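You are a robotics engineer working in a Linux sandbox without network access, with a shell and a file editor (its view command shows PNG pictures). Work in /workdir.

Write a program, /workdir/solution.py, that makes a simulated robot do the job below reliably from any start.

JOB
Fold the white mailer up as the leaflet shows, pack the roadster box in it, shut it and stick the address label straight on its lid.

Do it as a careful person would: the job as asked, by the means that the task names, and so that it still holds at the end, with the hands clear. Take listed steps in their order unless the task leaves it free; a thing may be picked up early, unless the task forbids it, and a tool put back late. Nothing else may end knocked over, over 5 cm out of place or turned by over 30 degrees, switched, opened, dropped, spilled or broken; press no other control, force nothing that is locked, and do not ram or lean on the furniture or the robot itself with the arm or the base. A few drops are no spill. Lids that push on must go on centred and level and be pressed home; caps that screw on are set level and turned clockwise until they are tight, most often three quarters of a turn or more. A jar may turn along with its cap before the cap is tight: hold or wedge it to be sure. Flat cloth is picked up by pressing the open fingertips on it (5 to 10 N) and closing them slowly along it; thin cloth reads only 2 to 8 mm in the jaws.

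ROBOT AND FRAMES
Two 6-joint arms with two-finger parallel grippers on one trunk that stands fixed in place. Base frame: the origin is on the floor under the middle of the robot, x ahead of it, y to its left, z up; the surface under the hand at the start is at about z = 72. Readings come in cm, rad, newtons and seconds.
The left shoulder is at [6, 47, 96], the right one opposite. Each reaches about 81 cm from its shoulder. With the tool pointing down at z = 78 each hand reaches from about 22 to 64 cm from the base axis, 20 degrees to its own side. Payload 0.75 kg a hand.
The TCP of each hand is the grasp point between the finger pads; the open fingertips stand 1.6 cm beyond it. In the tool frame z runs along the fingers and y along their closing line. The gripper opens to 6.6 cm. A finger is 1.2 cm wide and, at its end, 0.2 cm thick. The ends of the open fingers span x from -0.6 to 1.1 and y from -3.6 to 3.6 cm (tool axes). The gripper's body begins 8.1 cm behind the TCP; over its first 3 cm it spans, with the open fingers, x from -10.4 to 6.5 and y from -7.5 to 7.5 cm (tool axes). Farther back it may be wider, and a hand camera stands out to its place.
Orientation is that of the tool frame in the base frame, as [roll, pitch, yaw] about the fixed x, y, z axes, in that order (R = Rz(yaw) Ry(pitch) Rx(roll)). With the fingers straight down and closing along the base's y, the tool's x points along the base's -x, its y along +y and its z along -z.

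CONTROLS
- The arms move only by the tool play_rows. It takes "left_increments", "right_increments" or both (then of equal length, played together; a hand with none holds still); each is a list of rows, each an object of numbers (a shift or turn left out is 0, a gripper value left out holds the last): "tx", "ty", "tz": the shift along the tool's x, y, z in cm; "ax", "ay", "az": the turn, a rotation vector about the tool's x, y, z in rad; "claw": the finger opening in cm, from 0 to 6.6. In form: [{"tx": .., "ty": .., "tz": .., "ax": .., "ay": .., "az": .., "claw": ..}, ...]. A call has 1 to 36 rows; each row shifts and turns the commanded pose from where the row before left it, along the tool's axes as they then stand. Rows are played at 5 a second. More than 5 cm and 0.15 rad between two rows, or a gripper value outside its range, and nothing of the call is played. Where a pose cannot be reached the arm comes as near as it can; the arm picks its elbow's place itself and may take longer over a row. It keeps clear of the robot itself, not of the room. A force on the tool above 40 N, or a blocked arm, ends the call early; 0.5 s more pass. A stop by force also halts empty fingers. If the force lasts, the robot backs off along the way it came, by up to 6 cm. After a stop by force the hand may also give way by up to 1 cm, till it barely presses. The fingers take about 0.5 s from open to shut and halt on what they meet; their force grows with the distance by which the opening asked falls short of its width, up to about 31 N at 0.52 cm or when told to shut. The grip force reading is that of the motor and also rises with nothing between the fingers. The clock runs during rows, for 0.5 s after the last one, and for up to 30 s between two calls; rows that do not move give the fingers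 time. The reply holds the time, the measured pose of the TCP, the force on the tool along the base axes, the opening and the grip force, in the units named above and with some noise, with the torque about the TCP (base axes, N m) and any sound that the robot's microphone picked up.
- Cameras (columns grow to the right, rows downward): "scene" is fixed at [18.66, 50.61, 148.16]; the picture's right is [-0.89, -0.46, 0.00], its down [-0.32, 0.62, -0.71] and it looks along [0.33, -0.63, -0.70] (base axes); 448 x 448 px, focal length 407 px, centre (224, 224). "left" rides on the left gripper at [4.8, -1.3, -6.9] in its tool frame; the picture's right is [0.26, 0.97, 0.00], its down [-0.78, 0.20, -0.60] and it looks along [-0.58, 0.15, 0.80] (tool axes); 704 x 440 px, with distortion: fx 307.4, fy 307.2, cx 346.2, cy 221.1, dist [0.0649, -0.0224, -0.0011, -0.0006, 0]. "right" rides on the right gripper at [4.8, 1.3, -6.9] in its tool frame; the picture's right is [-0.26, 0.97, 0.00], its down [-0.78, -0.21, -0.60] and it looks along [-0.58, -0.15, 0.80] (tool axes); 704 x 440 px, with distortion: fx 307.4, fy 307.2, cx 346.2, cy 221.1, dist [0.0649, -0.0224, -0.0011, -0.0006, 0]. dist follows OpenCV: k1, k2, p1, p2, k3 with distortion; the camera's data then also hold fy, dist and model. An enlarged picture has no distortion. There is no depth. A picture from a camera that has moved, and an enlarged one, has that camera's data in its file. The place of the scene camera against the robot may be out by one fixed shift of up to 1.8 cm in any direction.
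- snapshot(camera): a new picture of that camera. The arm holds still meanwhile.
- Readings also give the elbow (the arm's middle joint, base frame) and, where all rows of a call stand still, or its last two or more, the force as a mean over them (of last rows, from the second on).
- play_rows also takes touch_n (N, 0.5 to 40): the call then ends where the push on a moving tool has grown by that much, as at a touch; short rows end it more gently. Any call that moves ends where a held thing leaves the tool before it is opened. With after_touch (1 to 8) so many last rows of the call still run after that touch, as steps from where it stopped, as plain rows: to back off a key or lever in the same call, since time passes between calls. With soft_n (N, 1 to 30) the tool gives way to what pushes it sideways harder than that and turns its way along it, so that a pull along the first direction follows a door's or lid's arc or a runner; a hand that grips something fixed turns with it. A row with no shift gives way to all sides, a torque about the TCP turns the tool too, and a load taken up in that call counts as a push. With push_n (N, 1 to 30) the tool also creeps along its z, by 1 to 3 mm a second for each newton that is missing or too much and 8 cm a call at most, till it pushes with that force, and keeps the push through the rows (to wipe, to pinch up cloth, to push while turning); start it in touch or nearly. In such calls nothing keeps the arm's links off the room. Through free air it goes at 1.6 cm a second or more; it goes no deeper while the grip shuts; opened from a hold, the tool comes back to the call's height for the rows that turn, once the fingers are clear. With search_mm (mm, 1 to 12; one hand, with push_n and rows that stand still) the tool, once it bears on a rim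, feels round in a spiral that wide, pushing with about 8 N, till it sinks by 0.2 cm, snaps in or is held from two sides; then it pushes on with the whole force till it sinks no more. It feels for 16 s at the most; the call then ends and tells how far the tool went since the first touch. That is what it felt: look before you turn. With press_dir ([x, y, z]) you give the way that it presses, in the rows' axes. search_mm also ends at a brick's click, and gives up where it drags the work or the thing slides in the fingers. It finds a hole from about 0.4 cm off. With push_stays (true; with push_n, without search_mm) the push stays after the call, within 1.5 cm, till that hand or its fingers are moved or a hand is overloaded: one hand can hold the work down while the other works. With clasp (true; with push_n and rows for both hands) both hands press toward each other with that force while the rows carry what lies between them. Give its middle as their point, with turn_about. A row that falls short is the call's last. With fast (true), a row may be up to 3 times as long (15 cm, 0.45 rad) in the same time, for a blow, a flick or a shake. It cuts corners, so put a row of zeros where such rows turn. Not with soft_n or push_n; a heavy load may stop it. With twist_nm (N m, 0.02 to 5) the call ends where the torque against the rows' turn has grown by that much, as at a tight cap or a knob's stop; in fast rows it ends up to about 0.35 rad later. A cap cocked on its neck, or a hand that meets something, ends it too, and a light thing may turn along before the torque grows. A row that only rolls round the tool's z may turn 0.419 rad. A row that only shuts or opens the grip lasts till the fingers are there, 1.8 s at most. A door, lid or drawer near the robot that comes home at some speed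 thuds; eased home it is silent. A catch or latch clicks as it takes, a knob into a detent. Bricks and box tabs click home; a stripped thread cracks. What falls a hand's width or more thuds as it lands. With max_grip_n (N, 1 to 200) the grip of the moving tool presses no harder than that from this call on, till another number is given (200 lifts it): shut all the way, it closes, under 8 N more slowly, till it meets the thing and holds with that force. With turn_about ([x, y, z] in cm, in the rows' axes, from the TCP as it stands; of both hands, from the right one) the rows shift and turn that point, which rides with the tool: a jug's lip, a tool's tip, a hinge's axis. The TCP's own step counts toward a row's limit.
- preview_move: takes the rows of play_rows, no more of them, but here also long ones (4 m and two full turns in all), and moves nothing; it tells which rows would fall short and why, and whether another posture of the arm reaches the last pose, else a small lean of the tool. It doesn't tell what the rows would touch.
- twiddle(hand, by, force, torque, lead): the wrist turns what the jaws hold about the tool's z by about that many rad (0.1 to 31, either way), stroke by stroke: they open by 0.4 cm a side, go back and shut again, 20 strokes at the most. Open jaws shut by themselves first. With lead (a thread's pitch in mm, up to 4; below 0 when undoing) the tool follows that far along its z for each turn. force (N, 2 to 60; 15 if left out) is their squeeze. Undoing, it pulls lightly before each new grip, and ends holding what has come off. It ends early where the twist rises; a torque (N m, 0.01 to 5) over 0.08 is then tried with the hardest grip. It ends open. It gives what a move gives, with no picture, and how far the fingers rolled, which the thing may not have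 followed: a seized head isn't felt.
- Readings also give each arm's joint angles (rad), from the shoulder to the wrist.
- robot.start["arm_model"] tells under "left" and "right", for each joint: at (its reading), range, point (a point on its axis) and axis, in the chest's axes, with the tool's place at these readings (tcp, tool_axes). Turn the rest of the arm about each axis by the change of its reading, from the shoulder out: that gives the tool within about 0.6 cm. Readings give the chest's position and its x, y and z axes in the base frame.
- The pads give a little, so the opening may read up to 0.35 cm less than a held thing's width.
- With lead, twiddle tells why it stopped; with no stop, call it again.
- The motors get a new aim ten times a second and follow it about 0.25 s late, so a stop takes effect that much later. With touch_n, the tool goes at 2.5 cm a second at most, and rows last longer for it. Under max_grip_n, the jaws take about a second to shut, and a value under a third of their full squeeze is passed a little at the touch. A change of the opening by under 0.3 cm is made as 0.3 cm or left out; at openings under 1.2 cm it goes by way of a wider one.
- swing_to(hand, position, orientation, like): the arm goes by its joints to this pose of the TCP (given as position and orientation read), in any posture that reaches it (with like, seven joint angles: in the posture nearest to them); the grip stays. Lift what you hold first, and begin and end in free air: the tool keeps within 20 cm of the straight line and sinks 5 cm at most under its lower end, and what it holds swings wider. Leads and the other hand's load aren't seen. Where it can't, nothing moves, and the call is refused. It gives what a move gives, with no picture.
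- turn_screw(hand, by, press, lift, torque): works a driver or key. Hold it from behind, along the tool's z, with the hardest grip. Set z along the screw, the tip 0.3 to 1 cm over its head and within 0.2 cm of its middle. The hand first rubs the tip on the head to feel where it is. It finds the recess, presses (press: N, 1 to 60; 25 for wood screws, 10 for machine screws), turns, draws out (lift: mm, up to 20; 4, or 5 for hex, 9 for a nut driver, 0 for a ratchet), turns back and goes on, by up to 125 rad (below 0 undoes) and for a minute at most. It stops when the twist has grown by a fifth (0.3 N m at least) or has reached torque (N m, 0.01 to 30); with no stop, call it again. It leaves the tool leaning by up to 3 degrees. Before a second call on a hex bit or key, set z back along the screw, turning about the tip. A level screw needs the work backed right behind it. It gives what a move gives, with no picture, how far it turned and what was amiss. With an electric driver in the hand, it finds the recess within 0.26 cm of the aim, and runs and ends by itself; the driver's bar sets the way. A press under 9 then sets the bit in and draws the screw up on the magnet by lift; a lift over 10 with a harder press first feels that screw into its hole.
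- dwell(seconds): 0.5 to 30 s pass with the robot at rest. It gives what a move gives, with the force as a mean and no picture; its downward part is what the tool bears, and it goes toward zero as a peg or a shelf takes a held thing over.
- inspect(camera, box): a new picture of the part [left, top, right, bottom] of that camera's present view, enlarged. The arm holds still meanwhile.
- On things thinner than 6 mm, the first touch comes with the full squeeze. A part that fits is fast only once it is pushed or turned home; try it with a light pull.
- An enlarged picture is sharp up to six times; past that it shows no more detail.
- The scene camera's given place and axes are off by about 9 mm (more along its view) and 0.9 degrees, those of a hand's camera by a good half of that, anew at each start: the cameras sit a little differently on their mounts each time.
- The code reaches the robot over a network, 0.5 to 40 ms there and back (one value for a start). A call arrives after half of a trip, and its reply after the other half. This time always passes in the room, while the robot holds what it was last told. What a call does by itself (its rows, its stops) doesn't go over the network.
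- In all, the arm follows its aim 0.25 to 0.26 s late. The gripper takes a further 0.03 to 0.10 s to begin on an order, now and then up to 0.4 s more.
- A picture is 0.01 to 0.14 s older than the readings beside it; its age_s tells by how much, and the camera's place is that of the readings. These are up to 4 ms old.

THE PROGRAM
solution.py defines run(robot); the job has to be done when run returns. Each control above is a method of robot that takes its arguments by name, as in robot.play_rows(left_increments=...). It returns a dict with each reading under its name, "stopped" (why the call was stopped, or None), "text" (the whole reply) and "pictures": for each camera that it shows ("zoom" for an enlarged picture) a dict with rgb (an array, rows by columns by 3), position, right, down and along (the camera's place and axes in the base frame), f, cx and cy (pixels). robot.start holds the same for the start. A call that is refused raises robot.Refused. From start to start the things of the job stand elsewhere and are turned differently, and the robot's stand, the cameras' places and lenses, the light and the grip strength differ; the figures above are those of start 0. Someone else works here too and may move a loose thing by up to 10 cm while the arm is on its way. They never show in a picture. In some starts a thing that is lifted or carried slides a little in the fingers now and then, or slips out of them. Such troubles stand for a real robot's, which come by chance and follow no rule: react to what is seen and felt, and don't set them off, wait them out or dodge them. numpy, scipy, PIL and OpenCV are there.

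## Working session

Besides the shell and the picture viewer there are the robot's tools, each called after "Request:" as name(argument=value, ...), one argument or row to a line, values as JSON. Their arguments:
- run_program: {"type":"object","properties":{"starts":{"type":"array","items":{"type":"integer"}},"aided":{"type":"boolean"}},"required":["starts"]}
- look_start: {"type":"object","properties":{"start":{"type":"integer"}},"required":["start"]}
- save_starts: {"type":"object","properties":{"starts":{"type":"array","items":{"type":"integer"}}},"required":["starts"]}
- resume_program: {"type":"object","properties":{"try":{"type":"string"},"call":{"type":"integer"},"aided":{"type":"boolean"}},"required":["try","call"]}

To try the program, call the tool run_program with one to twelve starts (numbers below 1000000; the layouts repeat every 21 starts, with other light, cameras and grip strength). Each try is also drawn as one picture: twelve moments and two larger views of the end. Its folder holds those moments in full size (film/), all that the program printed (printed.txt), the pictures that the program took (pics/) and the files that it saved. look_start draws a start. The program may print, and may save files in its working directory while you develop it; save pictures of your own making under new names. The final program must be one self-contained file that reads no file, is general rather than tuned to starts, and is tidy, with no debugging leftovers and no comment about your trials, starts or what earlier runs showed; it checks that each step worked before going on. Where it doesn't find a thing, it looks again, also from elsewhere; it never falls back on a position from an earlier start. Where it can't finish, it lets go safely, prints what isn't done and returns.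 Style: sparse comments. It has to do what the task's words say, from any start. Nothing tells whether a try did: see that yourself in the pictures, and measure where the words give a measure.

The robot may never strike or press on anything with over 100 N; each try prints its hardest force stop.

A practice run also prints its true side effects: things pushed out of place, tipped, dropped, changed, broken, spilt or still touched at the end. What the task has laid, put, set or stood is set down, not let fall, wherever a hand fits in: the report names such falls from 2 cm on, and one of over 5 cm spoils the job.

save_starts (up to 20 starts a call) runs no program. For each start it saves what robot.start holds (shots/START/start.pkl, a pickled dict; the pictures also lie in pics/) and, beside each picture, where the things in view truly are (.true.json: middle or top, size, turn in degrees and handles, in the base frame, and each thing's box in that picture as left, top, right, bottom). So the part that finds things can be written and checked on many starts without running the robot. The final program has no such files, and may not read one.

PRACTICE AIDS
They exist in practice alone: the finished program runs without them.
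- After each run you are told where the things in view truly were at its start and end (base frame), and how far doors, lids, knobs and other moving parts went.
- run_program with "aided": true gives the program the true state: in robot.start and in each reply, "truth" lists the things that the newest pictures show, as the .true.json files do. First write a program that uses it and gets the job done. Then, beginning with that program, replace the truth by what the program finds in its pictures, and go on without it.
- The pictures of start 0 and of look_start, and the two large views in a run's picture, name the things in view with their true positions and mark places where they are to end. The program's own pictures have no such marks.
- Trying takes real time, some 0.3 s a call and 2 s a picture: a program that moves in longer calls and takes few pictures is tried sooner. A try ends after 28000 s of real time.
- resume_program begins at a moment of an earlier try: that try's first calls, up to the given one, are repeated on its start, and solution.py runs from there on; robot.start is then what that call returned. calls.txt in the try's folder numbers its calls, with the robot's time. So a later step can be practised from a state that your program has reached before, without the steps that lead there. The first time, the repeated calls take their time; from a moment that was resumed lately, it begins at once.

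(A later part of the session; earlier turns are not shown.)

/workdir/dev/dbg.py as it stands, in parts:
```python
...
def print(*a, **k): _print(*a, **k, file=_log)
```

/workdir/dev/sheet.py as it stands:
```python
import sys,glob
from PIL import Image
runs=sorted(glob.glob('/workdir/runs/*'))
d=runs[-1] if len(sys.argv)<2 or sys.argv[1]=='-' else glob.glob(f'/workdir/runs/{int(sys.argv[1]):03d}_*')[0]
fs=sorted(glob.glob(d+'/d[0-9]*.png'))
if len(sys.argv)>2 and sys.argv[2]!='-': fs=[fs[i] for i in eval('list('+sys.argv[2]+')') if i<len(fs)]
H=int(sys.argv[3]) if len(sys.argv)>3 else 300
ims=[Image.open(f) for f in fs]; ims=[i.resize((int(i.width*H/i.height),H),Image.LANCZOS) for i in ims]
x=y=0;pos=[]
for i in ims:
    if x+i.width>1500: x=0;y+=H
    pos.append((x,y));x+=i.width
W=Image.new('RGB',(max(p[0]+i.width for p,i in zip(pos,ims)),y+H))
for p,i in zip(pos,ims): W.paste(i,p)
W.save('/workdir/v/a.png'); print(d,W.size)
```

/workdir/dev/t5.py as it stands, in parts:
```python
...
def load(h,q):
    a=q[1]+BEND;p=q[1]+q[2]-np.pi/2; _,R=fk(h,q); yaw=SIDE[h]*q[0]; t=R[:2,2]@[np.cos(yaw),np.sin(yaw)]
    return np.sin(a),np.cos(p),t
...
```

Request:
run_program(
  starts=[8],
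  aided=true,
)

```text
start 8: the program ran to its end; ended at 34 s after 33 calls; force stops 1, the hardest at 40 N; side effects: none; picture: runs/011_start8/film.png
truly, at the start (base frame, cm): white mailer middle [37.9, -1.5, 72.1], turned -85.0 degrees; roadster box middle [53.6, 31.9, 73.7], turned 41.0 degrees; white mailer inside top [38.3, -1.5, 72.3], turned -85.0 degrees; address label middle [52.9, -34.6, 79.5], turned -79.0 degrees; white mailer left outer wall middle [36.9, 9.7, 72.1], turned to -0.0 degrees (shut 90.0, open 0.0); white mailer left wall top middle [36.6, 12.4, 72.1], turned to 0.0 degrees (shut 90.0, open 0.0); white mailer left front ear middle [29.4, 8.5, 72.1], turned to -0.0 degrees (shut 90.0, open 0.0); white mailer left inner wall middle [36.4, 15.1, 72.1], turned to 0.0 degrees (shut 90.0, open 0.0); white mailer left back ear middle [44.4, 9.9, 72.1], turned to 0.0 degrees (shut 90.0, open 0.0); white mailer right front ear middle [31.3, -12.9, 72.1], turned to -0.0 degrees (shut 90.0, open 0.0); white mailer front wall middle [30.3, -2.2, 72.1], turned to 0.0 degrees (shut 90.0, open 0.0); white mailer right outer wall middle [38.9, -12.7, 72.1], turned to -0.0 degrees (shut 90.0, open 0.0); white mailer right wall top middle [39.1, -15.4, 72.1], turned to 0.0 degrees (shut 90.0, open 0.0); white mailer right inner wall middle [39.4, -18.1, 72.1], turned to 0.0 degrees (shut 90.0, open 0.0); white mailer back wall middle [45.5, -0.8, 72.1], turned to -0.0 degrees (shut 90.0, open 0.0); white mailer left lid wing middle [52.2, 9.2, 72.1], turned to 0.0 degrees (shut 90.0, open 0.0)
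truly, at the end (base frame, cm): white mailer middle [37.9, -1.5, 72.1], turned -85.0 degrees; roadster box middle [53.6, 31.9, 73.7], turned 41.0 degrees; white mailer inside top [38.3, -1.5, 72.3], turned -85.0 degrees; address label middle [52.9, -34.6, 79.5], turned -79.0 degrees; white mailer right inner wall middle [39.4, -18.1, 72.1], turned to 0.0 degrees (shut 90.0, open 0.0); white mailer right wall top middle [39.1, -15.4, 72.1], turned to 0.0 degrees (shut 90.0, open 0.0); white mailer right outer wall middle [38.9, -12.7, 72.1], turned to -0.0 degrees (shut 90.0, open 0.0); white mailer right front ear middle [31.3, -12.9, 72.1], turned to -0.0 degrees (shut 90.0, open 0.0); white mailer right back ear middle [46.3, -11.5, 72.1], turned to 0.0 degrees (shut 90.0, open 0.0); label feeder middle [57.1, -33.7, 75.7], turned -79.0 degrees; white mailer left outer wall middle [36.9, 9.7, 72.1], turned to -0.0 degrees (shut 90.0, open 0.0); white mailer left wall top middle [36.6, 12.4, 72.1], turned to 0.0 degrees (shut 90.0, open 0.0); white mailer left front ear middle [29.4, 8.5, 72.1], turned to -0.0 degrees (shut 90.0, open 0.0); white mailer left inner wall middle [36.4, 15.1, 72.1], turned to 0.0 degrees (shut 90.0, open 0.0); white mailer left back ear middle [44.4, 9.9, 72.1], turned to 0.0 degrees (shut 90.0, open 0.0); white mailer right lid wing middle [53.9, -9.5, 72.1], turned to 0.0 degrees (shut 90.0, open 0.0)
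truly, parts that move: white mailer left outer wall turns from 90 (shut) to 0 (open) degrees: -0 at the start, -0 to -0 on the way, -0 at the end; white mailer left wall top turns from 90 (shut) to 0 (open) degrees: 0 at the start, 0 to 0 on the way, 0 at the end; white mailer left front ear turns from 90 (shut) to 0 (open) degrees: -0 at the start, -0 to -0 on the way, -0 at the end; white mailer left inner wall turns from 90 (shut) to 0 (open) degrees: 0 at the start, 0 to 0 on the way, 0 at the end; white mailer left back ear turns from 90 (shut) to 0 (open) degrees: 0 at the start, 0 to 0 on the way, 0 at the end; white mailer right front ear turns from 90 (shut) to 0 (open) degrees: -0 at the start, -0 to -0 on the way, -0 at the end; white mailer front wall turns from 90 (shut) to 0 (open) degrees: 0 at the start, 0 to 0 on the way, 0 at the end; white mailer right outer wall turns from 90 (shut) to 0 (open) degrees: -0 at the start, -0 to -0 on the way, -0 at the end
```

```bash
cd /workdir; cat $(ls -d runs/* | tail -1)/log.txt
```

```text
0 [-3.04 -0.98 31.57] [0.08 0.15 0.13] [ 0.04  2.61  0.49 -0.58 -0.45  0.47] [ 0.01 -0.23  0.04  0.7  -0.06 -0.72]
2 [-6.54 -8.04 33.56] [0.1  0.17 0.13] [ 1.    2.6   0.52  0.73 -0.47  0.46] [ 0.04 -0.21  0.01  0.7  -0.04 -0.69]
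4 [ -5.66 -17.04  28.18] [0.1  0.21 0.14] [ 2.01  2.63  0.48  1.74 -0.4   0.31] [ 0.   -0.25  0.06  1.01 -0.11 -0.51]
6 [ -3.18 -24.33  29.78] [0.1  0.29 0.15] [ 3.02  2.65  0.43  2.61 -0.32 -0.19] [-0.02 -0.27  0.11  1.45 -0.19  0.01]
0 [-1.24 -0.73 23.34] [0.07 0.2  0.14] [ 0.09  2.68  0.37 -0.97 -0.3   0.38] [-0.04 -0.3   0.17  1.1  -0.21 -0.63]
-2 [-2.09  8.29 26.2 ] [0.06 0.17 0.13] [-0.94  2.68  0.34 -1.99 -0.25  0.36] [ 0.01 -0.29  0.19  0.81 -0.26 -0.63]
-4 [-2.01 16.48 25.7 ] [0.05 0.14 0.13] [-2.09  2.66  0.37 -2.61 -0.33  0.15] [ 0.18 -0.28  0.17  0.11 -0.18 -0.44]
-6 [-4.22 22.96 26.64] [0.06 0.07 0.15] [-3.03  2.7   0.35 -3.74 -0.29  0.76] [ 0.14 -0.32  0.19 -0.08 -0.22 -1.08]
0 [-5.37 -0.47 32.06] [0.09 0.16 0.15] [-0.1   2.68  0.4  -0.18 -0.31  0.84] [ 0.16 -0.3   0.14  0.3  -0.2  -1.09]
0 [-3.94 -1.15 29.62] [0.09 0.16 0.15] [-0.11  2.68  0.4  -0.17 -0.31  0.72] [ 0.16 -0.3   0.13  0.3  -0.2  -0.97]
2 [-9.71 -1.1  27.94] [0.1  0.16 0.15] [-0.02  2.56  0.21 -0.45 -1.03  0.79] [ 0.07 -0.28  0.09  0.59 -0.15 -1.02]
4 [-14.49  -0.66  33.23] [0.1  0.15 0.15] [-0.01  2.45 -0.02 -0.43 -1.7   0.71] [ 0.05 -0.28  0.09  0.59 -0.15 -0.93]
STOP stopped in row 3 (right hand): the force on the tool passed its limit at 40 N (the readings are from after the stop); the commanded pose is now the measured one
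6 [-18.68  -0.76  34.85] [0.3  0.32 0.18] [-0.25  2.33 -0.14 -0.51 -2.07  0.46] [0. 0. 0. 0. 0. 0.]
0 [15.88  4.29 13.19] [0.23 0.23 0.15] [-0.51  4.04  1.24 -0.88 -1.62  0.46] [ 0.26 -0.26  0.04  0.35 -0.42 -0.45]
-2 [16.    2.7  13.22] [0.07 0.14 0.15] [-0.42  4.28  1.17 -0.74 -0.85  0.38] [ 0.18 -0.39  0.35  0.18 -0.52 -0.38]
-4 [16.26  1.51 14.32] [-0.4   0.01  0.17] [-0.22  4.57  1.07 -0.68 -0.92  0.74] [-0.01 -0.57  0.69  0.08  0.21 -0.75]
-6 [18.39  1.44 15.1 ] [-0.52 -0.03  0.16] [-0.15  4.7   1.21 -0.73 -0.38  1.04] [-0.07 -0.61  0.79  0.11  0.35 -1.07]
0 [ 5.06  2.13 16.66] [-0.62 -0.05  0.15] [-0.2   4.44  0.34 -0.45 -2.35  0.67] [-0.05 -0.66  0.95 -0.08  0.31 -0.66]
24 74 right hand would fall short: row 1 (row 1: the arm would meet the robot's body; short by 0.7 cm and 0.052 rad; no clear posture reaches the last pose from here; it does with the tool turned by [0.0, 0
24 82 every row is in reach
20 74 right hand would fall short: row 1 (row 1: the arm would meet the robot's body; short by 0.9 cm and 0.052 rad; no clear posture reaches the last pose from here; it does with the tool turned by [0.0, 0
20 82 every row is in reach
16 74 right hand would fall short: row 1 (row 1: the arm would meet the robot's body; short by 6.0 cm and 0.349 rad; no clear posture reaches the last pose from here)
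16 82 right hand would fall short: row 1 (row 1: the arm would meet the robot's body; short by 2.3 cm and 0.157 rad; no clear posture reaches the last pose from here)
12 74 right hand would fall short: row 1 (row 1: the arm would meet the robot's body; short by 9.8 cm and 0.506 rad; no clear posture reaches the last pose from here)
12 82 right hand would fall short: row 1 (row 1: the arm would meet the robot's body; short by 5.1 cm and 0.297 rad; no clear posture reaches the last pose from here)
60 right hand would fall short: row 1 (row 1: joint 6 at its end (1 is at the shoulder); short by 3.2 cm and 0.244 rad; another posture of the arm reaches the last pose)
45 right hand would fall short: row 1 (row 1: joint 6 at its end (1 is at the shoulder); short by 6.8 cm and 0.541 rad; another posture of the arm reaches the last pose)
30 right hand would fall short: row 1 (row 1: joint 6 at its end (1 is at the shoulder); short by 9.3 cm and 0.803 rad; no clear posture reaches the last pose from here; it does with the tool turned by [
15 right hand would fall short: row 1 (row 1: joint 6 at its end (1 is at the shoulder); short by 11.2 cm and 1.03 rad; no clear posture reaches the last pose from here; it does with the tool turned by [
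```

View /workdir/v/b.png

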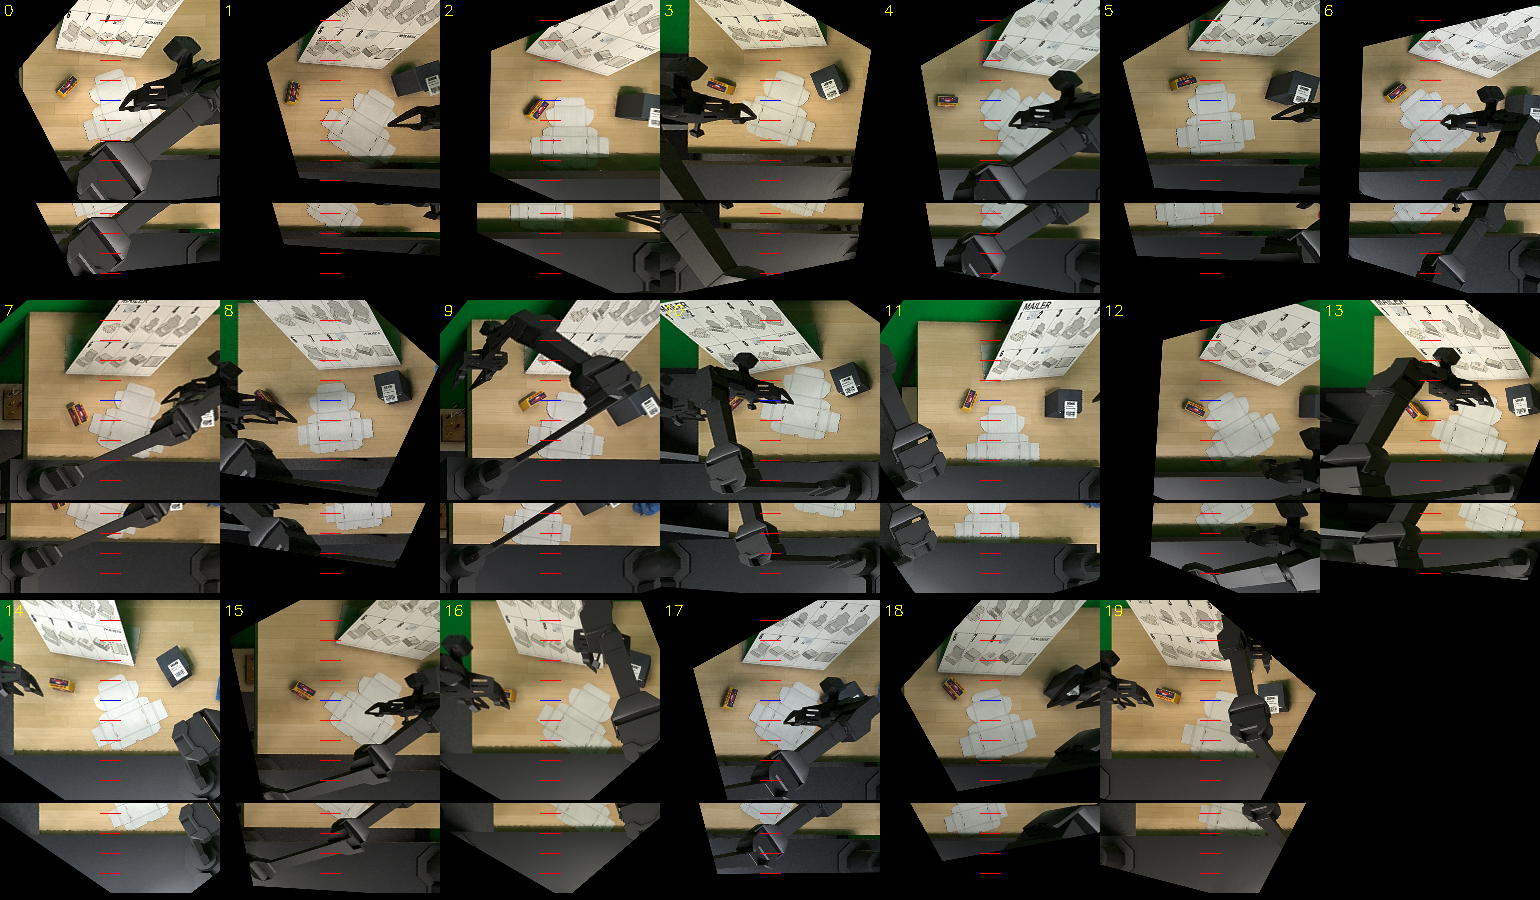

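```bash
cd /workdir; ls; ls dev; cat dev/kin.py dev/arm.py dev/dbg.py dev/e1.py dev/show.sh
```

```text
dev
pics
runs
shots
solution.py
start0
v
arm.py
base0.py
dbg.py
e1.py
fit.pkl
fit2.pkl
kin.py
rect.py
sheet.py
show.sh
t1.py
t2.py
t3.py
t4.py
t5.py
t6.py
t7.py
import numpy as np, cv2, json, pickle, time
from scipy.spatial.transform import Rotation as Rot
from PIL import Image
np.set_printoptions(precision=2, suppress=True, linewidth=200)

def rx(a): return Rot.from_rotvec([np.radians(a), 0, 0]).as_matrix()
def ry(a): return Rot.from_rotvec([0, np.radians(a), 0]).as_matrix()
def rz(a): return Rot.from_rotvec([0, 0, np.radians(a)]).as_matrix()
def unit(v): v = np.array(v, float); return v / np.linalg.norm(v)
def frame(z, y):
    z = unit(z); y = np.array(y, float); y = unit(y - z * (y @ z))
    return np.column_stack([np.cross(y, z), y, z])
DOWN = frame([0, 0, -1], [0, 1, 0])
FLANGE = ry(-90) @ DOWN
SIDE = {"left": -1, "right": 1}
UPPER, BEND, FORE, HAND = np.hypot(30, 5.955), np.arctan2(5.955, 30), 30.0, 20.0
def shoulder(h): return np.array([6, -47 * SIDE[h], 96.0])
def fk(h, q):
    s = SIDE[h]; d = np.degrees(q)
    Z = rz(s * d[0]); pitch = q[1] + q[2] - np.pi / 2
    w = shoulder(h) + Z @ [UPPER * np.sin(q[1] + BEND) + FORE * np.cos(pitch), 0, UPPER * np.cos(q[1] + BEND) - FORE * np.sin(pitch)]
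    R = Z @ ry(np.degrees(pitch)) @ rx(s * d[3]) @ ry(d[4]) @ rx(s * d[5]) @ FLANGE
    return w + HAND * R[:, 2], R
def wrap(a): return (a + np.pi) % (2 * np.pi) - np.pi
def ik(h, p, R, near):
    s = SIDE[h]
    w = p - HAND * R[:, 2] - shoulder(h)
    yaw = np.arctan2(w[1], w[0]); r = np.hypot(w[0], w[1]); D = np.hypot(r, w[2])
    if D > UPPER + FORE - 0.05: return None
    a = np.arccos((UPPER ** 2 + D * D - FORE ** 2) / (2 * UPPER * D)); b = np.arccos((FORE ** 2 + D * D - UPPER ** 2) / (2 * FORE * D))
    el = np.arctan2(w[2], r)
    q1 = np.pi / 2 - el - a - BEND; pitch = b - el
    W = (rz(np.degrees(yaw)) @ ry(np.degrees(pitch))).T @ R @ FLANGE.T
    best = None
    for k in (1, -1):
        q5 = k * np.arccos(np.clip(W[0, 0], -1, 1))
        q = np.array([s * yaw, q1, pitch + np.pi / 2 - q1, s * np.arctan2(k * W[1, 0], -k * W[2, 0]), q5, s * np.arctan2(k * W[0, 1], k * W[0, 2])])
        q[[3, 5]] = near[[3, 5]] + wrap(q[[3, 5]] - near[[3, 5]])
        if best is None or np.abs(q - near).sum() < np.abs(best - near).sum(): best = q
    return best
def joints(r, h): return np.delete(np.array(r[h + "_joint angles"], float), 2)
def pose_of(r, h): return np.array(r[h + "_position"], float), Rot.from_euler("xyz", r[h + "_orientation"]).as_matrix()
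def angle(R): return np.degrees(np.linalg.norm(Rot.from_matrix(R).as_rotvec()))

KEYS = ("tx", "ty", "tz", "ax", "ay", "az", "claw")
TIP = np.array([0.25, 0, 1.6])
def rv(x): return Rot.from_rotvec(x).as_matrix()
def log3(R): return Rot.from_matrix(R).as_rotvec()
STIFF = np.array([43, 265, 227, 10.4, 37, 10.4])
ZERO = np.zeros(3)
def jac(h, q):
    p, R = fk(h, q); p = p + R @ TIP
    cols = []
    for d in np.eye(6) * 1e-4:
        p1, R1 = fk(h, q + d); cols.append((p1 + R1 @ TIP - p) / 1e-2)
    return np.array(cols).T

class Arm:
    def __init__(s, h, start):
        s.h = h
        s.q = joints(start, h)
        s.cal = np.zeros(12)
        s.lag = np.radians([[-.15, -.6, -.4, -.25, -.15, -.25], [.15, 1.3, .3, .1, .3, .25]])
        s.read(start)
        s.cmd = pose_of(start, h); s.qc = s.q.copy(); s.qd = s.q.copy()
        s.claw = start[h + "_grip_width"]; s.claw = min(s.claw, 6.6)
        s.goal = s.pose()
        s.run = np.zeros(6); s.f = ZERO; s.ff = np.zeros(6)
    def read(s, r):
        q = joints(r, s.h); q2 = ik(s.h, *pose_of(r, s.h), q)
        s.q = q2 if q2 is not None and np.abs(q2 - q).max() < .01 else q
        s.force = np.array(r[s.h + "_force"]); s.width = r[s.h + "_grip_width"]
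    def base(s):
        B = rv(s.cal[9:12]); c = np.array([35, 0, 72.])
        return B, c - B @ c + s.cal[6:9]
    def pose(s, q=None):
        p, R = fk(s.h, (s.q if q is None else q) + s.cal[:6]); B, t = s.base()
        return B @ (p + R @ TIP) + t, B @ R
    def solve(s, p, R, near):
        B, t = s.base()
        q = ik(s.h, B.T @ (p - R @ TIP - t), B.T @ R, near + s.cal[:6])
        return None if q is None else q - s.cal[:6]

class Rig:
    def __init__(s, robot):
        s.robot = robot; s.last = robot.start
        s.arm = {h: Arm(h, robot.start) for h in SIDE}
    def took(s, r):
        s.last = r
        for a in s.arm.values(): a.read(r)
        return r
    def move(s, speed=10., free=True, wait=0, **kw):
        paths = {h: kw.pop(h) for h in SIDE if h in kw}
        n = max(len(p) for p in paths.values())
        pts = {h: [] for h in paths}
        cur = {h: (*s.arm[h].goal, s.arm[h].claw, s.arm[h].f) for h in paths}
        for i in range(n):
            nxt = {}
            for h, path in paths.items():
                w = path[min(i, len(path) - 1)]
                nxt[h] = (np.array(w[0], float), cur[h][1] if len(w) < 2 or w[1] is None else w[1], cur[h][2] if len(w) < 3 or w[2] is None else w[2], ZERO if len(w) < 4 else np.array(w[3], float))
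            m = max(1, *[int(np.ceil(max(np.linalg.norm(nxt[h][0] - cur[h][0]) / (speed / 5), angle(cur[h][1].T @ nxt[h][1]) / min(5.5, speed * .8), np.linalg.norm(nxt[h][3] - cur[h][3]) / 4) - 1e-6)) for h in paths])
            for h in paths:
                (p0, R0, c0, f0), (p1, R1, c1, f1) = cur[h], nxt[h]; d = log3(R0.T @ R1)
                pts[h] += [(p0 + (p1 - p0) * k / m, R0 @ rv(d * k / m), c0 + (c1 - c0) * k / m, f0 + (f1 - f0) * k / m) for k in range(1, m + 1)]
            cur = nxt
        plan = {}
        for h in paths:
            a = s.arm[h]; q, e, cmd, run = a.qd, a.qc - a.qd - a.ff, a.cmd, a.run.copy(); plan[h] = []
            for p, R, c, f in pts[h] + pts[h][-1:] * wait:
                q2 = a.solve(p, R, q)
                if q2 is None: raise RuntimeError(f"{h} cannot reach {p}")
                d = q2 - q
                run = np.where(d * run < 0, d, run + d)
                e = np.clip(e + np.clip(6 * d, -.02, .02), np.minimum(-a.lag[1], e), np.maximum(-a.lag[0], e)); q = q2
                ff = jac(h, q + a.cal[:6]).T @ f / STIFF if f.any() else np.zeros(6)
                new = fk(h, q + e + ff)
                row = dict(zip(KEYS, map(float, [*(cmd[1].T @ (new[0] - cmd[0])), *log3(cmd[1].T @ new[1]), np.clip(c, 0, 6.6)])))
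                plan[h].append((row, new, q, q + e + ff, (p, R), c, run, f, ff)); cmd = new
        N = len(next(iter(plan.values())))
        for i in range(0, N, 36):
            part = {h: plan[h][i:i + 36] for h in plan}
            r = s.took(s.robot.play_rows(**{h + "_increments": [x[0] for x in part[h]] for h in part}, **kw))
            for h in part:
                a = s.arm[h]
                if r["stopped"]:
                    print("STOP", r["stopped"])
                    k = int(r["stopped"].split("row ")[1].split()[0].strip(":,;")) - 1 if "row " in r["stopped"] else len(part[h]) - 1
                    k = min(k, len(part[h]) - 1)
                    line = [a.cmd] + [x[1] for x in part[h][:k + 1]]; pm = pose_of(r, h)[0]; best = None
                    for (p0, R0), (p1, R1) in zip(line[:-1], line[1:]):
                        t = np.clip((pm - p0) @ (p1 - p0) / max((p1 - p0) @ (p1 - p0), 1e-9), 0, 1); pp = p0 + t * (p1 - p0)
                        if best is None or np.linalg.norm(pp - pm) <= np.linalg.norm(best[0] - pm): best = (pp, R0 @ rv(t * log3(R0.T @ R1)))
                    a.cmd = best; qc = ik(h, *best, a.q); a.qc = a.q.copy() if qc is None else qc
                    a.qd = a.q.copy(); a.goal = a.pose(); a.claw = part[h][k][5]; a.f = ZERO; a.ff = np.zeros(6)
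                else:
                    _, a.cmd, a.qd, a.qc, a.goal, a.claw, a.run, a.f, a.ff = part[h][-1]
            if r["stopped"]: return False
        if free:
            for h in paths:
                a = s.arm[h]; err = a.q - a.qc
                if a.f.any(): continue
                for j in range(6):
                    if abs(a.run[j]) > .012:
                        k = int(a.run[j] < 0); d = err[j] - a.lag[k, j]
                        a.lag[k, j] += .5 * d; a.lag[1 - k, j] += .15 * d
                        if a.lag[0, j] > a.lag[1, j]: a.lag[:, j] = a.lag[:, j].mean()
        return True
    def settle(s, *hands, tol=.08, tries=3):
        for _ in range(tries):
            rows = {}
            for h in hands:
                a = s.arm[h]
                if np.linalg.norm(a.pose()[0] - a.goal[0]) < tol: continue
                d = a.qd - a.q; e = a.qc - a.q
                want = np.where(d > 0, np.maximum(-a.lag[0] * .8 + .2 * e, e), np.minimum(-a.lag[1] * .8 + .2 * e, e))
                a.qc = np.where(np.abs(d) > .0008, a.qd + want, a.qc)
                new = fk(h, a.qc); cmd = a.cmd
                rows[h + "_increments"] = [dict(zip(KEYS, map(float, [*(cmd[1].T @ (new[0] - cmd[0])), *log3(cmd[1].T @ new[1])]))), {}, {}]
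                a.cmd = new
            if not rows: return
            s.took(s.robot.play_rows(**rows))

SHORT = lambda n: "".join(w[0] for w in n.replace("white mailer ", "").split()).upper() if n not in ("white mailer lid",) else "LID"
class Dbg:
    def __init__(s, g):
        s.g = g; s.n = 0; s.T = {}; s.sc = g.robot.start["pictures"].get("scene"); s.note(g.robot.start)
    def note(s, r):
        new = {t["name"]: t for t in r.get("truth", [])}; s.T.update(new)
        return " ".join(f"{SHORT(n)}={t['now']:.0f}" for n, t in sorted(new.items()) if "now" in t and abs(t["now"]) > .5) + (f" M={new['white mailer']['centre']} {new['white mailer']['yaw']} t{new['white mailer']['tilt']}" if "white mailer" in new else "")
    def M(s):
        m = s.T["white mailer"]; return rz(m["yaw"]), np.array([*m["centre"][:2], 72.0])
    def shot(s, tag, cam="scene", at=None, w=60):
        if cam == "scene":
            if s.sc is None: s.sc = s.g.robot.snapshot(camera="scene")["pictures"]["scene"]
            P = s.M()[1] + [0, 0, 3] if at is None else at
            d = P - s.sc["position"]; c = np.array([d @ s.sc["right"], d @ s.sc["down"]]) / (d @ s.sc["along"]) * s.sc["f"] + 224
            c = np.clip(c, w, 448 - w)
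            r = s.g.robot.inspect(camera="scene", box=[int(c[0] - w), int(c[1] - w), int(c[0] + w), int(c[1] + w)]); im = r["pictures"]["zoom"]["rgb"]
        else:
            r = s.g.robot.snapshot(camera=cam); im = r["pictures"][cam]["rgb"]
        im = np.ascontiguousarray(im).copy(); cv2.putText(im, f"{s.n} {tag}", (5, 20), 0, .7, (255, 255, 0), 2)
        Image.fromarray(im).save(f"d{s.n:03d}.png"); print(f"[{s.n}] {tag}:", s.note(r)); s.n += 1
    def at(s, h, tag=""):
        a = s.g.arm[h]; R, t = s.M(); p = a.pose()[0]
        print("   ", tag, h[0], "tip", R.T @ (p - t), "err", R.T @ (p - a.goal[0]), "F", (R.T @ a.force).round(1), "w", a.width)
CAL8 = dict(left=[1.44, .62, -.49, -5.93, -.56, .87, -.56, -.6, -.06, .37, -.78, -.65], right=[-.46, -.58, .65, 1.17, .74, -1.32, .53, -.02, .07, -.18, -.02, -.01])
def cal8(g):
    for h, c in CAL8.items():
        c = np.array(c); c[:6] = np.radians(c[:6]); c[9:] = np.radians(c[9:]); g.arm[h].cal = c; g.arm[h].goal = g.arm[h].pose()
_log = open("log.txt", "w", buffering=1)
_print = print
def print(*a, **k): _print(*a, **k, file=_log)
C = lambda a: np.cos(np.radians(a)); S = lambda a: np.sin(np.radians(a))
UP = np.array([0, 0, 1.])
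def run(robot):
    g = Rig(robot); cal8(g); d = Dbg(g)
    h = "right"; a = g.arm[h]
    p = np.array([36, -25, 72.])
    g.move(right=[(p + 8 * UP, DOWN, 0), (p + 2 * UP,)], speed=15)
    g.move(right=[(p,), (p, None, None, -20 * UP)], speed=3, free=False)
    rad = unit([30, 22, 0]); tan = np.cross(UP, rad); B = np.array([rad, tan, UP])
    for dv in (tan, rad):
        for k in (0, 2, 4, 6, 0, -2, -4, -6, 0):
            g.move(right=[(p, None, None, -20 * UP + k * dv)], speed=3, free=False, wait=3)
            print(k, B @ g.last["right_mean force"], B @ (a.pose()[0] - p), np.degrees(a.qc - a.q), np.degrees(a.q - a.qd))
    g.move(right=[(p,), (p + 15 * UP,)], speed=10)
    for x in (24, 20, 16, 12):
        for z in (74, 82):
            P = np.array([x, -20, z]); cmd = a.cmd
            R = frame([0, 0, -1], [1, 0, 0])
            row = dict(zip(KEYS, map(float, [*(cmd[1].T @ (P - cmd[0])), *log3(cmd[1].T @ R)])))
            print(x, z, robot.preview_move(right_increments=[row])["text"][:200])
    for el in (60, 45, 30, 15):
        P = np.array([30, -10, 76]); R = frame([C(el), 0, -S(el)], [1, 0, 1])
        row = dict(zip(KEYS, map(float, [*(cmd[1].T @ (P - cmd[0])), *log3(cmd[1].T @ R)])))
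        print(el, robot.preview_move(right_increments=[row])["text"][:200])
#!/bin/bash
cd /workdir; d=$(ls -d runs/* | tail -1); cat $d/log.txt; python3 dev/sheet.py - "${1:--}" ${2:-250}
```

View /workdir/start0/pics/000_scene.png

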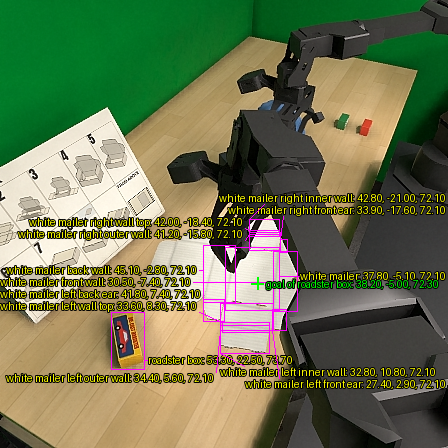

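```bash
cd /workdir; ls runs v runs/*; cat shots/8/pics/*scene.true.json | python3 -c "
import json,sys
for t in json.load(sys.stdin) if True else []: print(t)
" 2>&1 | cut -c1-420 | head -50
```

```text
runs:
002_start8
003_start8
004_start8
005_start8
006_start8
007_start8
008_start8
009_start8
010_start8
011_start8

runs/002_start8:
blank.png
calls.txt
feeder.png
film
film.png
grip.png
leaf.png
leaf1.png
leaf2.png
leaf3.png
leaf4.png
pics
printed.txt
solution.py

runs/003_start8:
a.pkl
a.png
b.pkl
b.png
c.pkl
c.png
calls.txt
d.pkl
d.png
film
film.png
pics
printed.txt
s.pkl
s.png
s2.pkl
s2.png
solution.py

runs/004_start8:
a.pkl
a.png
a1.pkl
a1.png
a2.pkl
a2.png
a3.pkl
a3.png
a4.pkl
a4.png
b.pkl
b.png
b1.pkl
b1.png
b2.pkl
b2.png
c.pkl
c.png
calls.txt
d.pkl
d.png
film
film.png
pics
printed.txt
solution.py

runs/005_start8:
calls.txt
film
film.png
g0.pkl
g0.png
g1.pkl
g1.png
g2.pkl
g2.png
pics
printed.txt
solution.py

runs/006_start8:
calls.txt
film
film.png
log.pkl
pics
printed.txt
solution.py

runs/007_start8:
calls.txt
d000.png
d001.png
d002.png
d003.png
d004.png
d005.png
d006.png
d007.png
d008.png
d009.png
d010.png
d011.png
d012.png
d013.png
d014.png
d015.png
d016.png
d017.png
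film
film.png
pics
printed.txt
solution.py

runs/008_start8:
calls.txt
d000.png
d001.png
d002.png
d003.png
d004.png
d005.png
d006.png
d007.png
d008.png
d009.png
d010.png
d011.png
d012.png
d013.png
d014.png
d015.png
d016.png
d017.png
film
film.png
log.txt
pics
printed.txt
solution.py

runs/009_start8:
calls.txt
d000.png
d001.png
d002.png
d003.png
d004.png
d005.png
d006.png
d007.png
d008.png
d009.png
film
film.png
log.txt
pics
printed.txt
solution.py

runs/010_start8:
calls.txt
d000.png
d001.png
d002.png
d003.png
d004.png
d005.png
d006.png
d007.png
d008.png
d009.png
d010.png
d011.png
d012.png
d013.png
d014.png
d015.png
film
film.png
log.txt
pics
printed.txt
solution.py

runs/011_start8:
calls.txt
film
film.png
log.txt
pics
printed.txt
solution.py

v:
a.png
b.png
scenes0.png
scenes1.png
time_s
things
```

```bash
cd /workdir; python3 -c "
import json,glob
f=glob.glob('shots/8/pics/*scene.true.json')[0]
for t in json.load(open(f))['things']: print({k:v for k,v in t.items() if k not in ('box','pixel')})
" | cut -c1-330
```

```text
{'name': 'white mailer', 'centre': [37.9, -1.5, 72.1], 'size': [17.6, 10.5, 0.3], 'yaw': -85.0, 'tilt': 0, 'foot_top_z': [72.0, 72.3]}
{'name': 'roadster box', 'centre': [53.6, 31.9, 73.7], 'size': [10.0, 4.4, 3.4], 'yaw': 41.0, 'tilt': 0, 'foot_top_z': [72.0, 75.4]}
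{'name': 'white mailer inside', 'top': [38.3, -1.5, 72.3], 'size': [13.2, 7.8], 'yaw': -85.0}
{'name': 'address label', 'centre': [52.9, -34.6, 79.5], 'size': [6.0, 8.0, 0.0], 'yaw': -79.0, 'tilt': 0, 'foot_top_z': [79.4, 79.6]}
{'name': 'white mailer left outer wall', 'centre': [36.9, 9.7, 72.1], 'moves': 'turns', 'axis': [1.0, 0.09, 0.0], 'pivot': [37.1, 7.3, 72.1], 'now': -0.0, 'shut_open': [90.0, 0.0]}
{'name': 'white mailer left wall top', 'centre': [36.6, 12.4, 72.1], 'moves': 'turns', 'axis': [1.0, 0.09, 0.0], 'pivot': [36.7, 12.1, 72.1], 'now': 0.0, 'shut_open': [90.0, 0.0]}
{'name': 'white mailer left front ear', 'centre': [29.4, 8.5, 72.1], 'handles': [[29.7, 10.3, 72.1]], 'moves': 'turns', 'axis': [1.0, 0.09, 0.0], 'pivot': [29.4, 6.3, 72.1], 'now': -0.0, 'shut_open': [90.0, 0.0]}
{'name': 'white mailer left inner wall', 'centre': [36.4, 15.1, 72.1], 'handles': [[36.2, 16.7, 72.1]], 'moves': 'turns', 'axis': [1.0, 0.09, 0.0], 'pivot': [36.6, 12.7, 72.1], 'now': 0.0, 'shut_open': [90.0, 0.0]}
{'name': 'white mailer left back ear', 'centre': [44.4, 9.9, 72.1], 'handles': [[43.8, 11.6, 72.1]], 'moves': 'turns', 'axis': [1.0, 0.09, 0.0], 'pivot': [44.8, 7.6, 72.1], 'now': 0.0, 'shut_open': [90.0, 0.0]}
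{'name': 'white mailer right front ear', 'centre': [31.3, -12.9, 72.1], 'handles': [[31.9, -14.6, 72.1]], 'moves': 'turns', 'axis': [-1.0, -0.09, 0.0], 'pivot': [30.9, -10.7, 72.1], 'now': -0.0, 'shut_open': [90.0, 0.0]}
{'name': 'white mailer front wall', 'centre': [30.3, -2.2, 72.1], 'moves': 'turns', 'axis': [-0.09, 1.0, 0.0], 'pivot': [32.6, -2.0, 72.1], 'now': 0.0, 'shut_open': [90.0, 0.0]}
{'name': 'white mailer right outer wall', 'centre': [38.9, -12.7, 72.1], 'moves': 'turns', 'axis': [-1.0, -0.09, 0.0], 'pivot': [38.7, -10.3, 72.1], 'now': -0.0, 'shut_open': [90.0, 0.0]}
{'name': 'white mailer right wall top', 'centre': [39.1, -15.4, 72.1], 'moves': 'turns', 'axis': [-1.0, -0.09, 0.0], 'pivot': [39.1, -15.1, 72.1], 'now': 0.0, 'shut_open': [90.0, 0.0]}
{'name': 'white mailer right inner wall', 'centre': [39.4, -18.1, 72.1], 'handles': [[39.5, -19.7, 72.1]], 'moves': 'turns', 'axis': [-1.0, -0.09, 0.0], 'pivot': [39.1, -15.8, 72.1], 'now': 0.0, 'shut_open': [90.0, 0.0]}
{'name': 'white mailer back wall', 'centre': [45.5, -0.8, 72.1], 'moves': 'turns', 'axis': [0.09, -1.0, 0.0], 'pivot': [43.1, -1.0, 72.1], 'now': -0.0, 'shut_open': [90.0, 0.0]}
{'name': 'white mailer left lid wing', 'centre': [52.2, 9.2, 72.1], 'handles': [[53.3, 10.7, 72.1]], 'moves': 'turns', 'axis': [1.0, 0.09, 0.0], 'pivot': [52.1, 7.5, 72.1], 'now': 0.0, 'shut_open': [90.0, 0.0]}
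```

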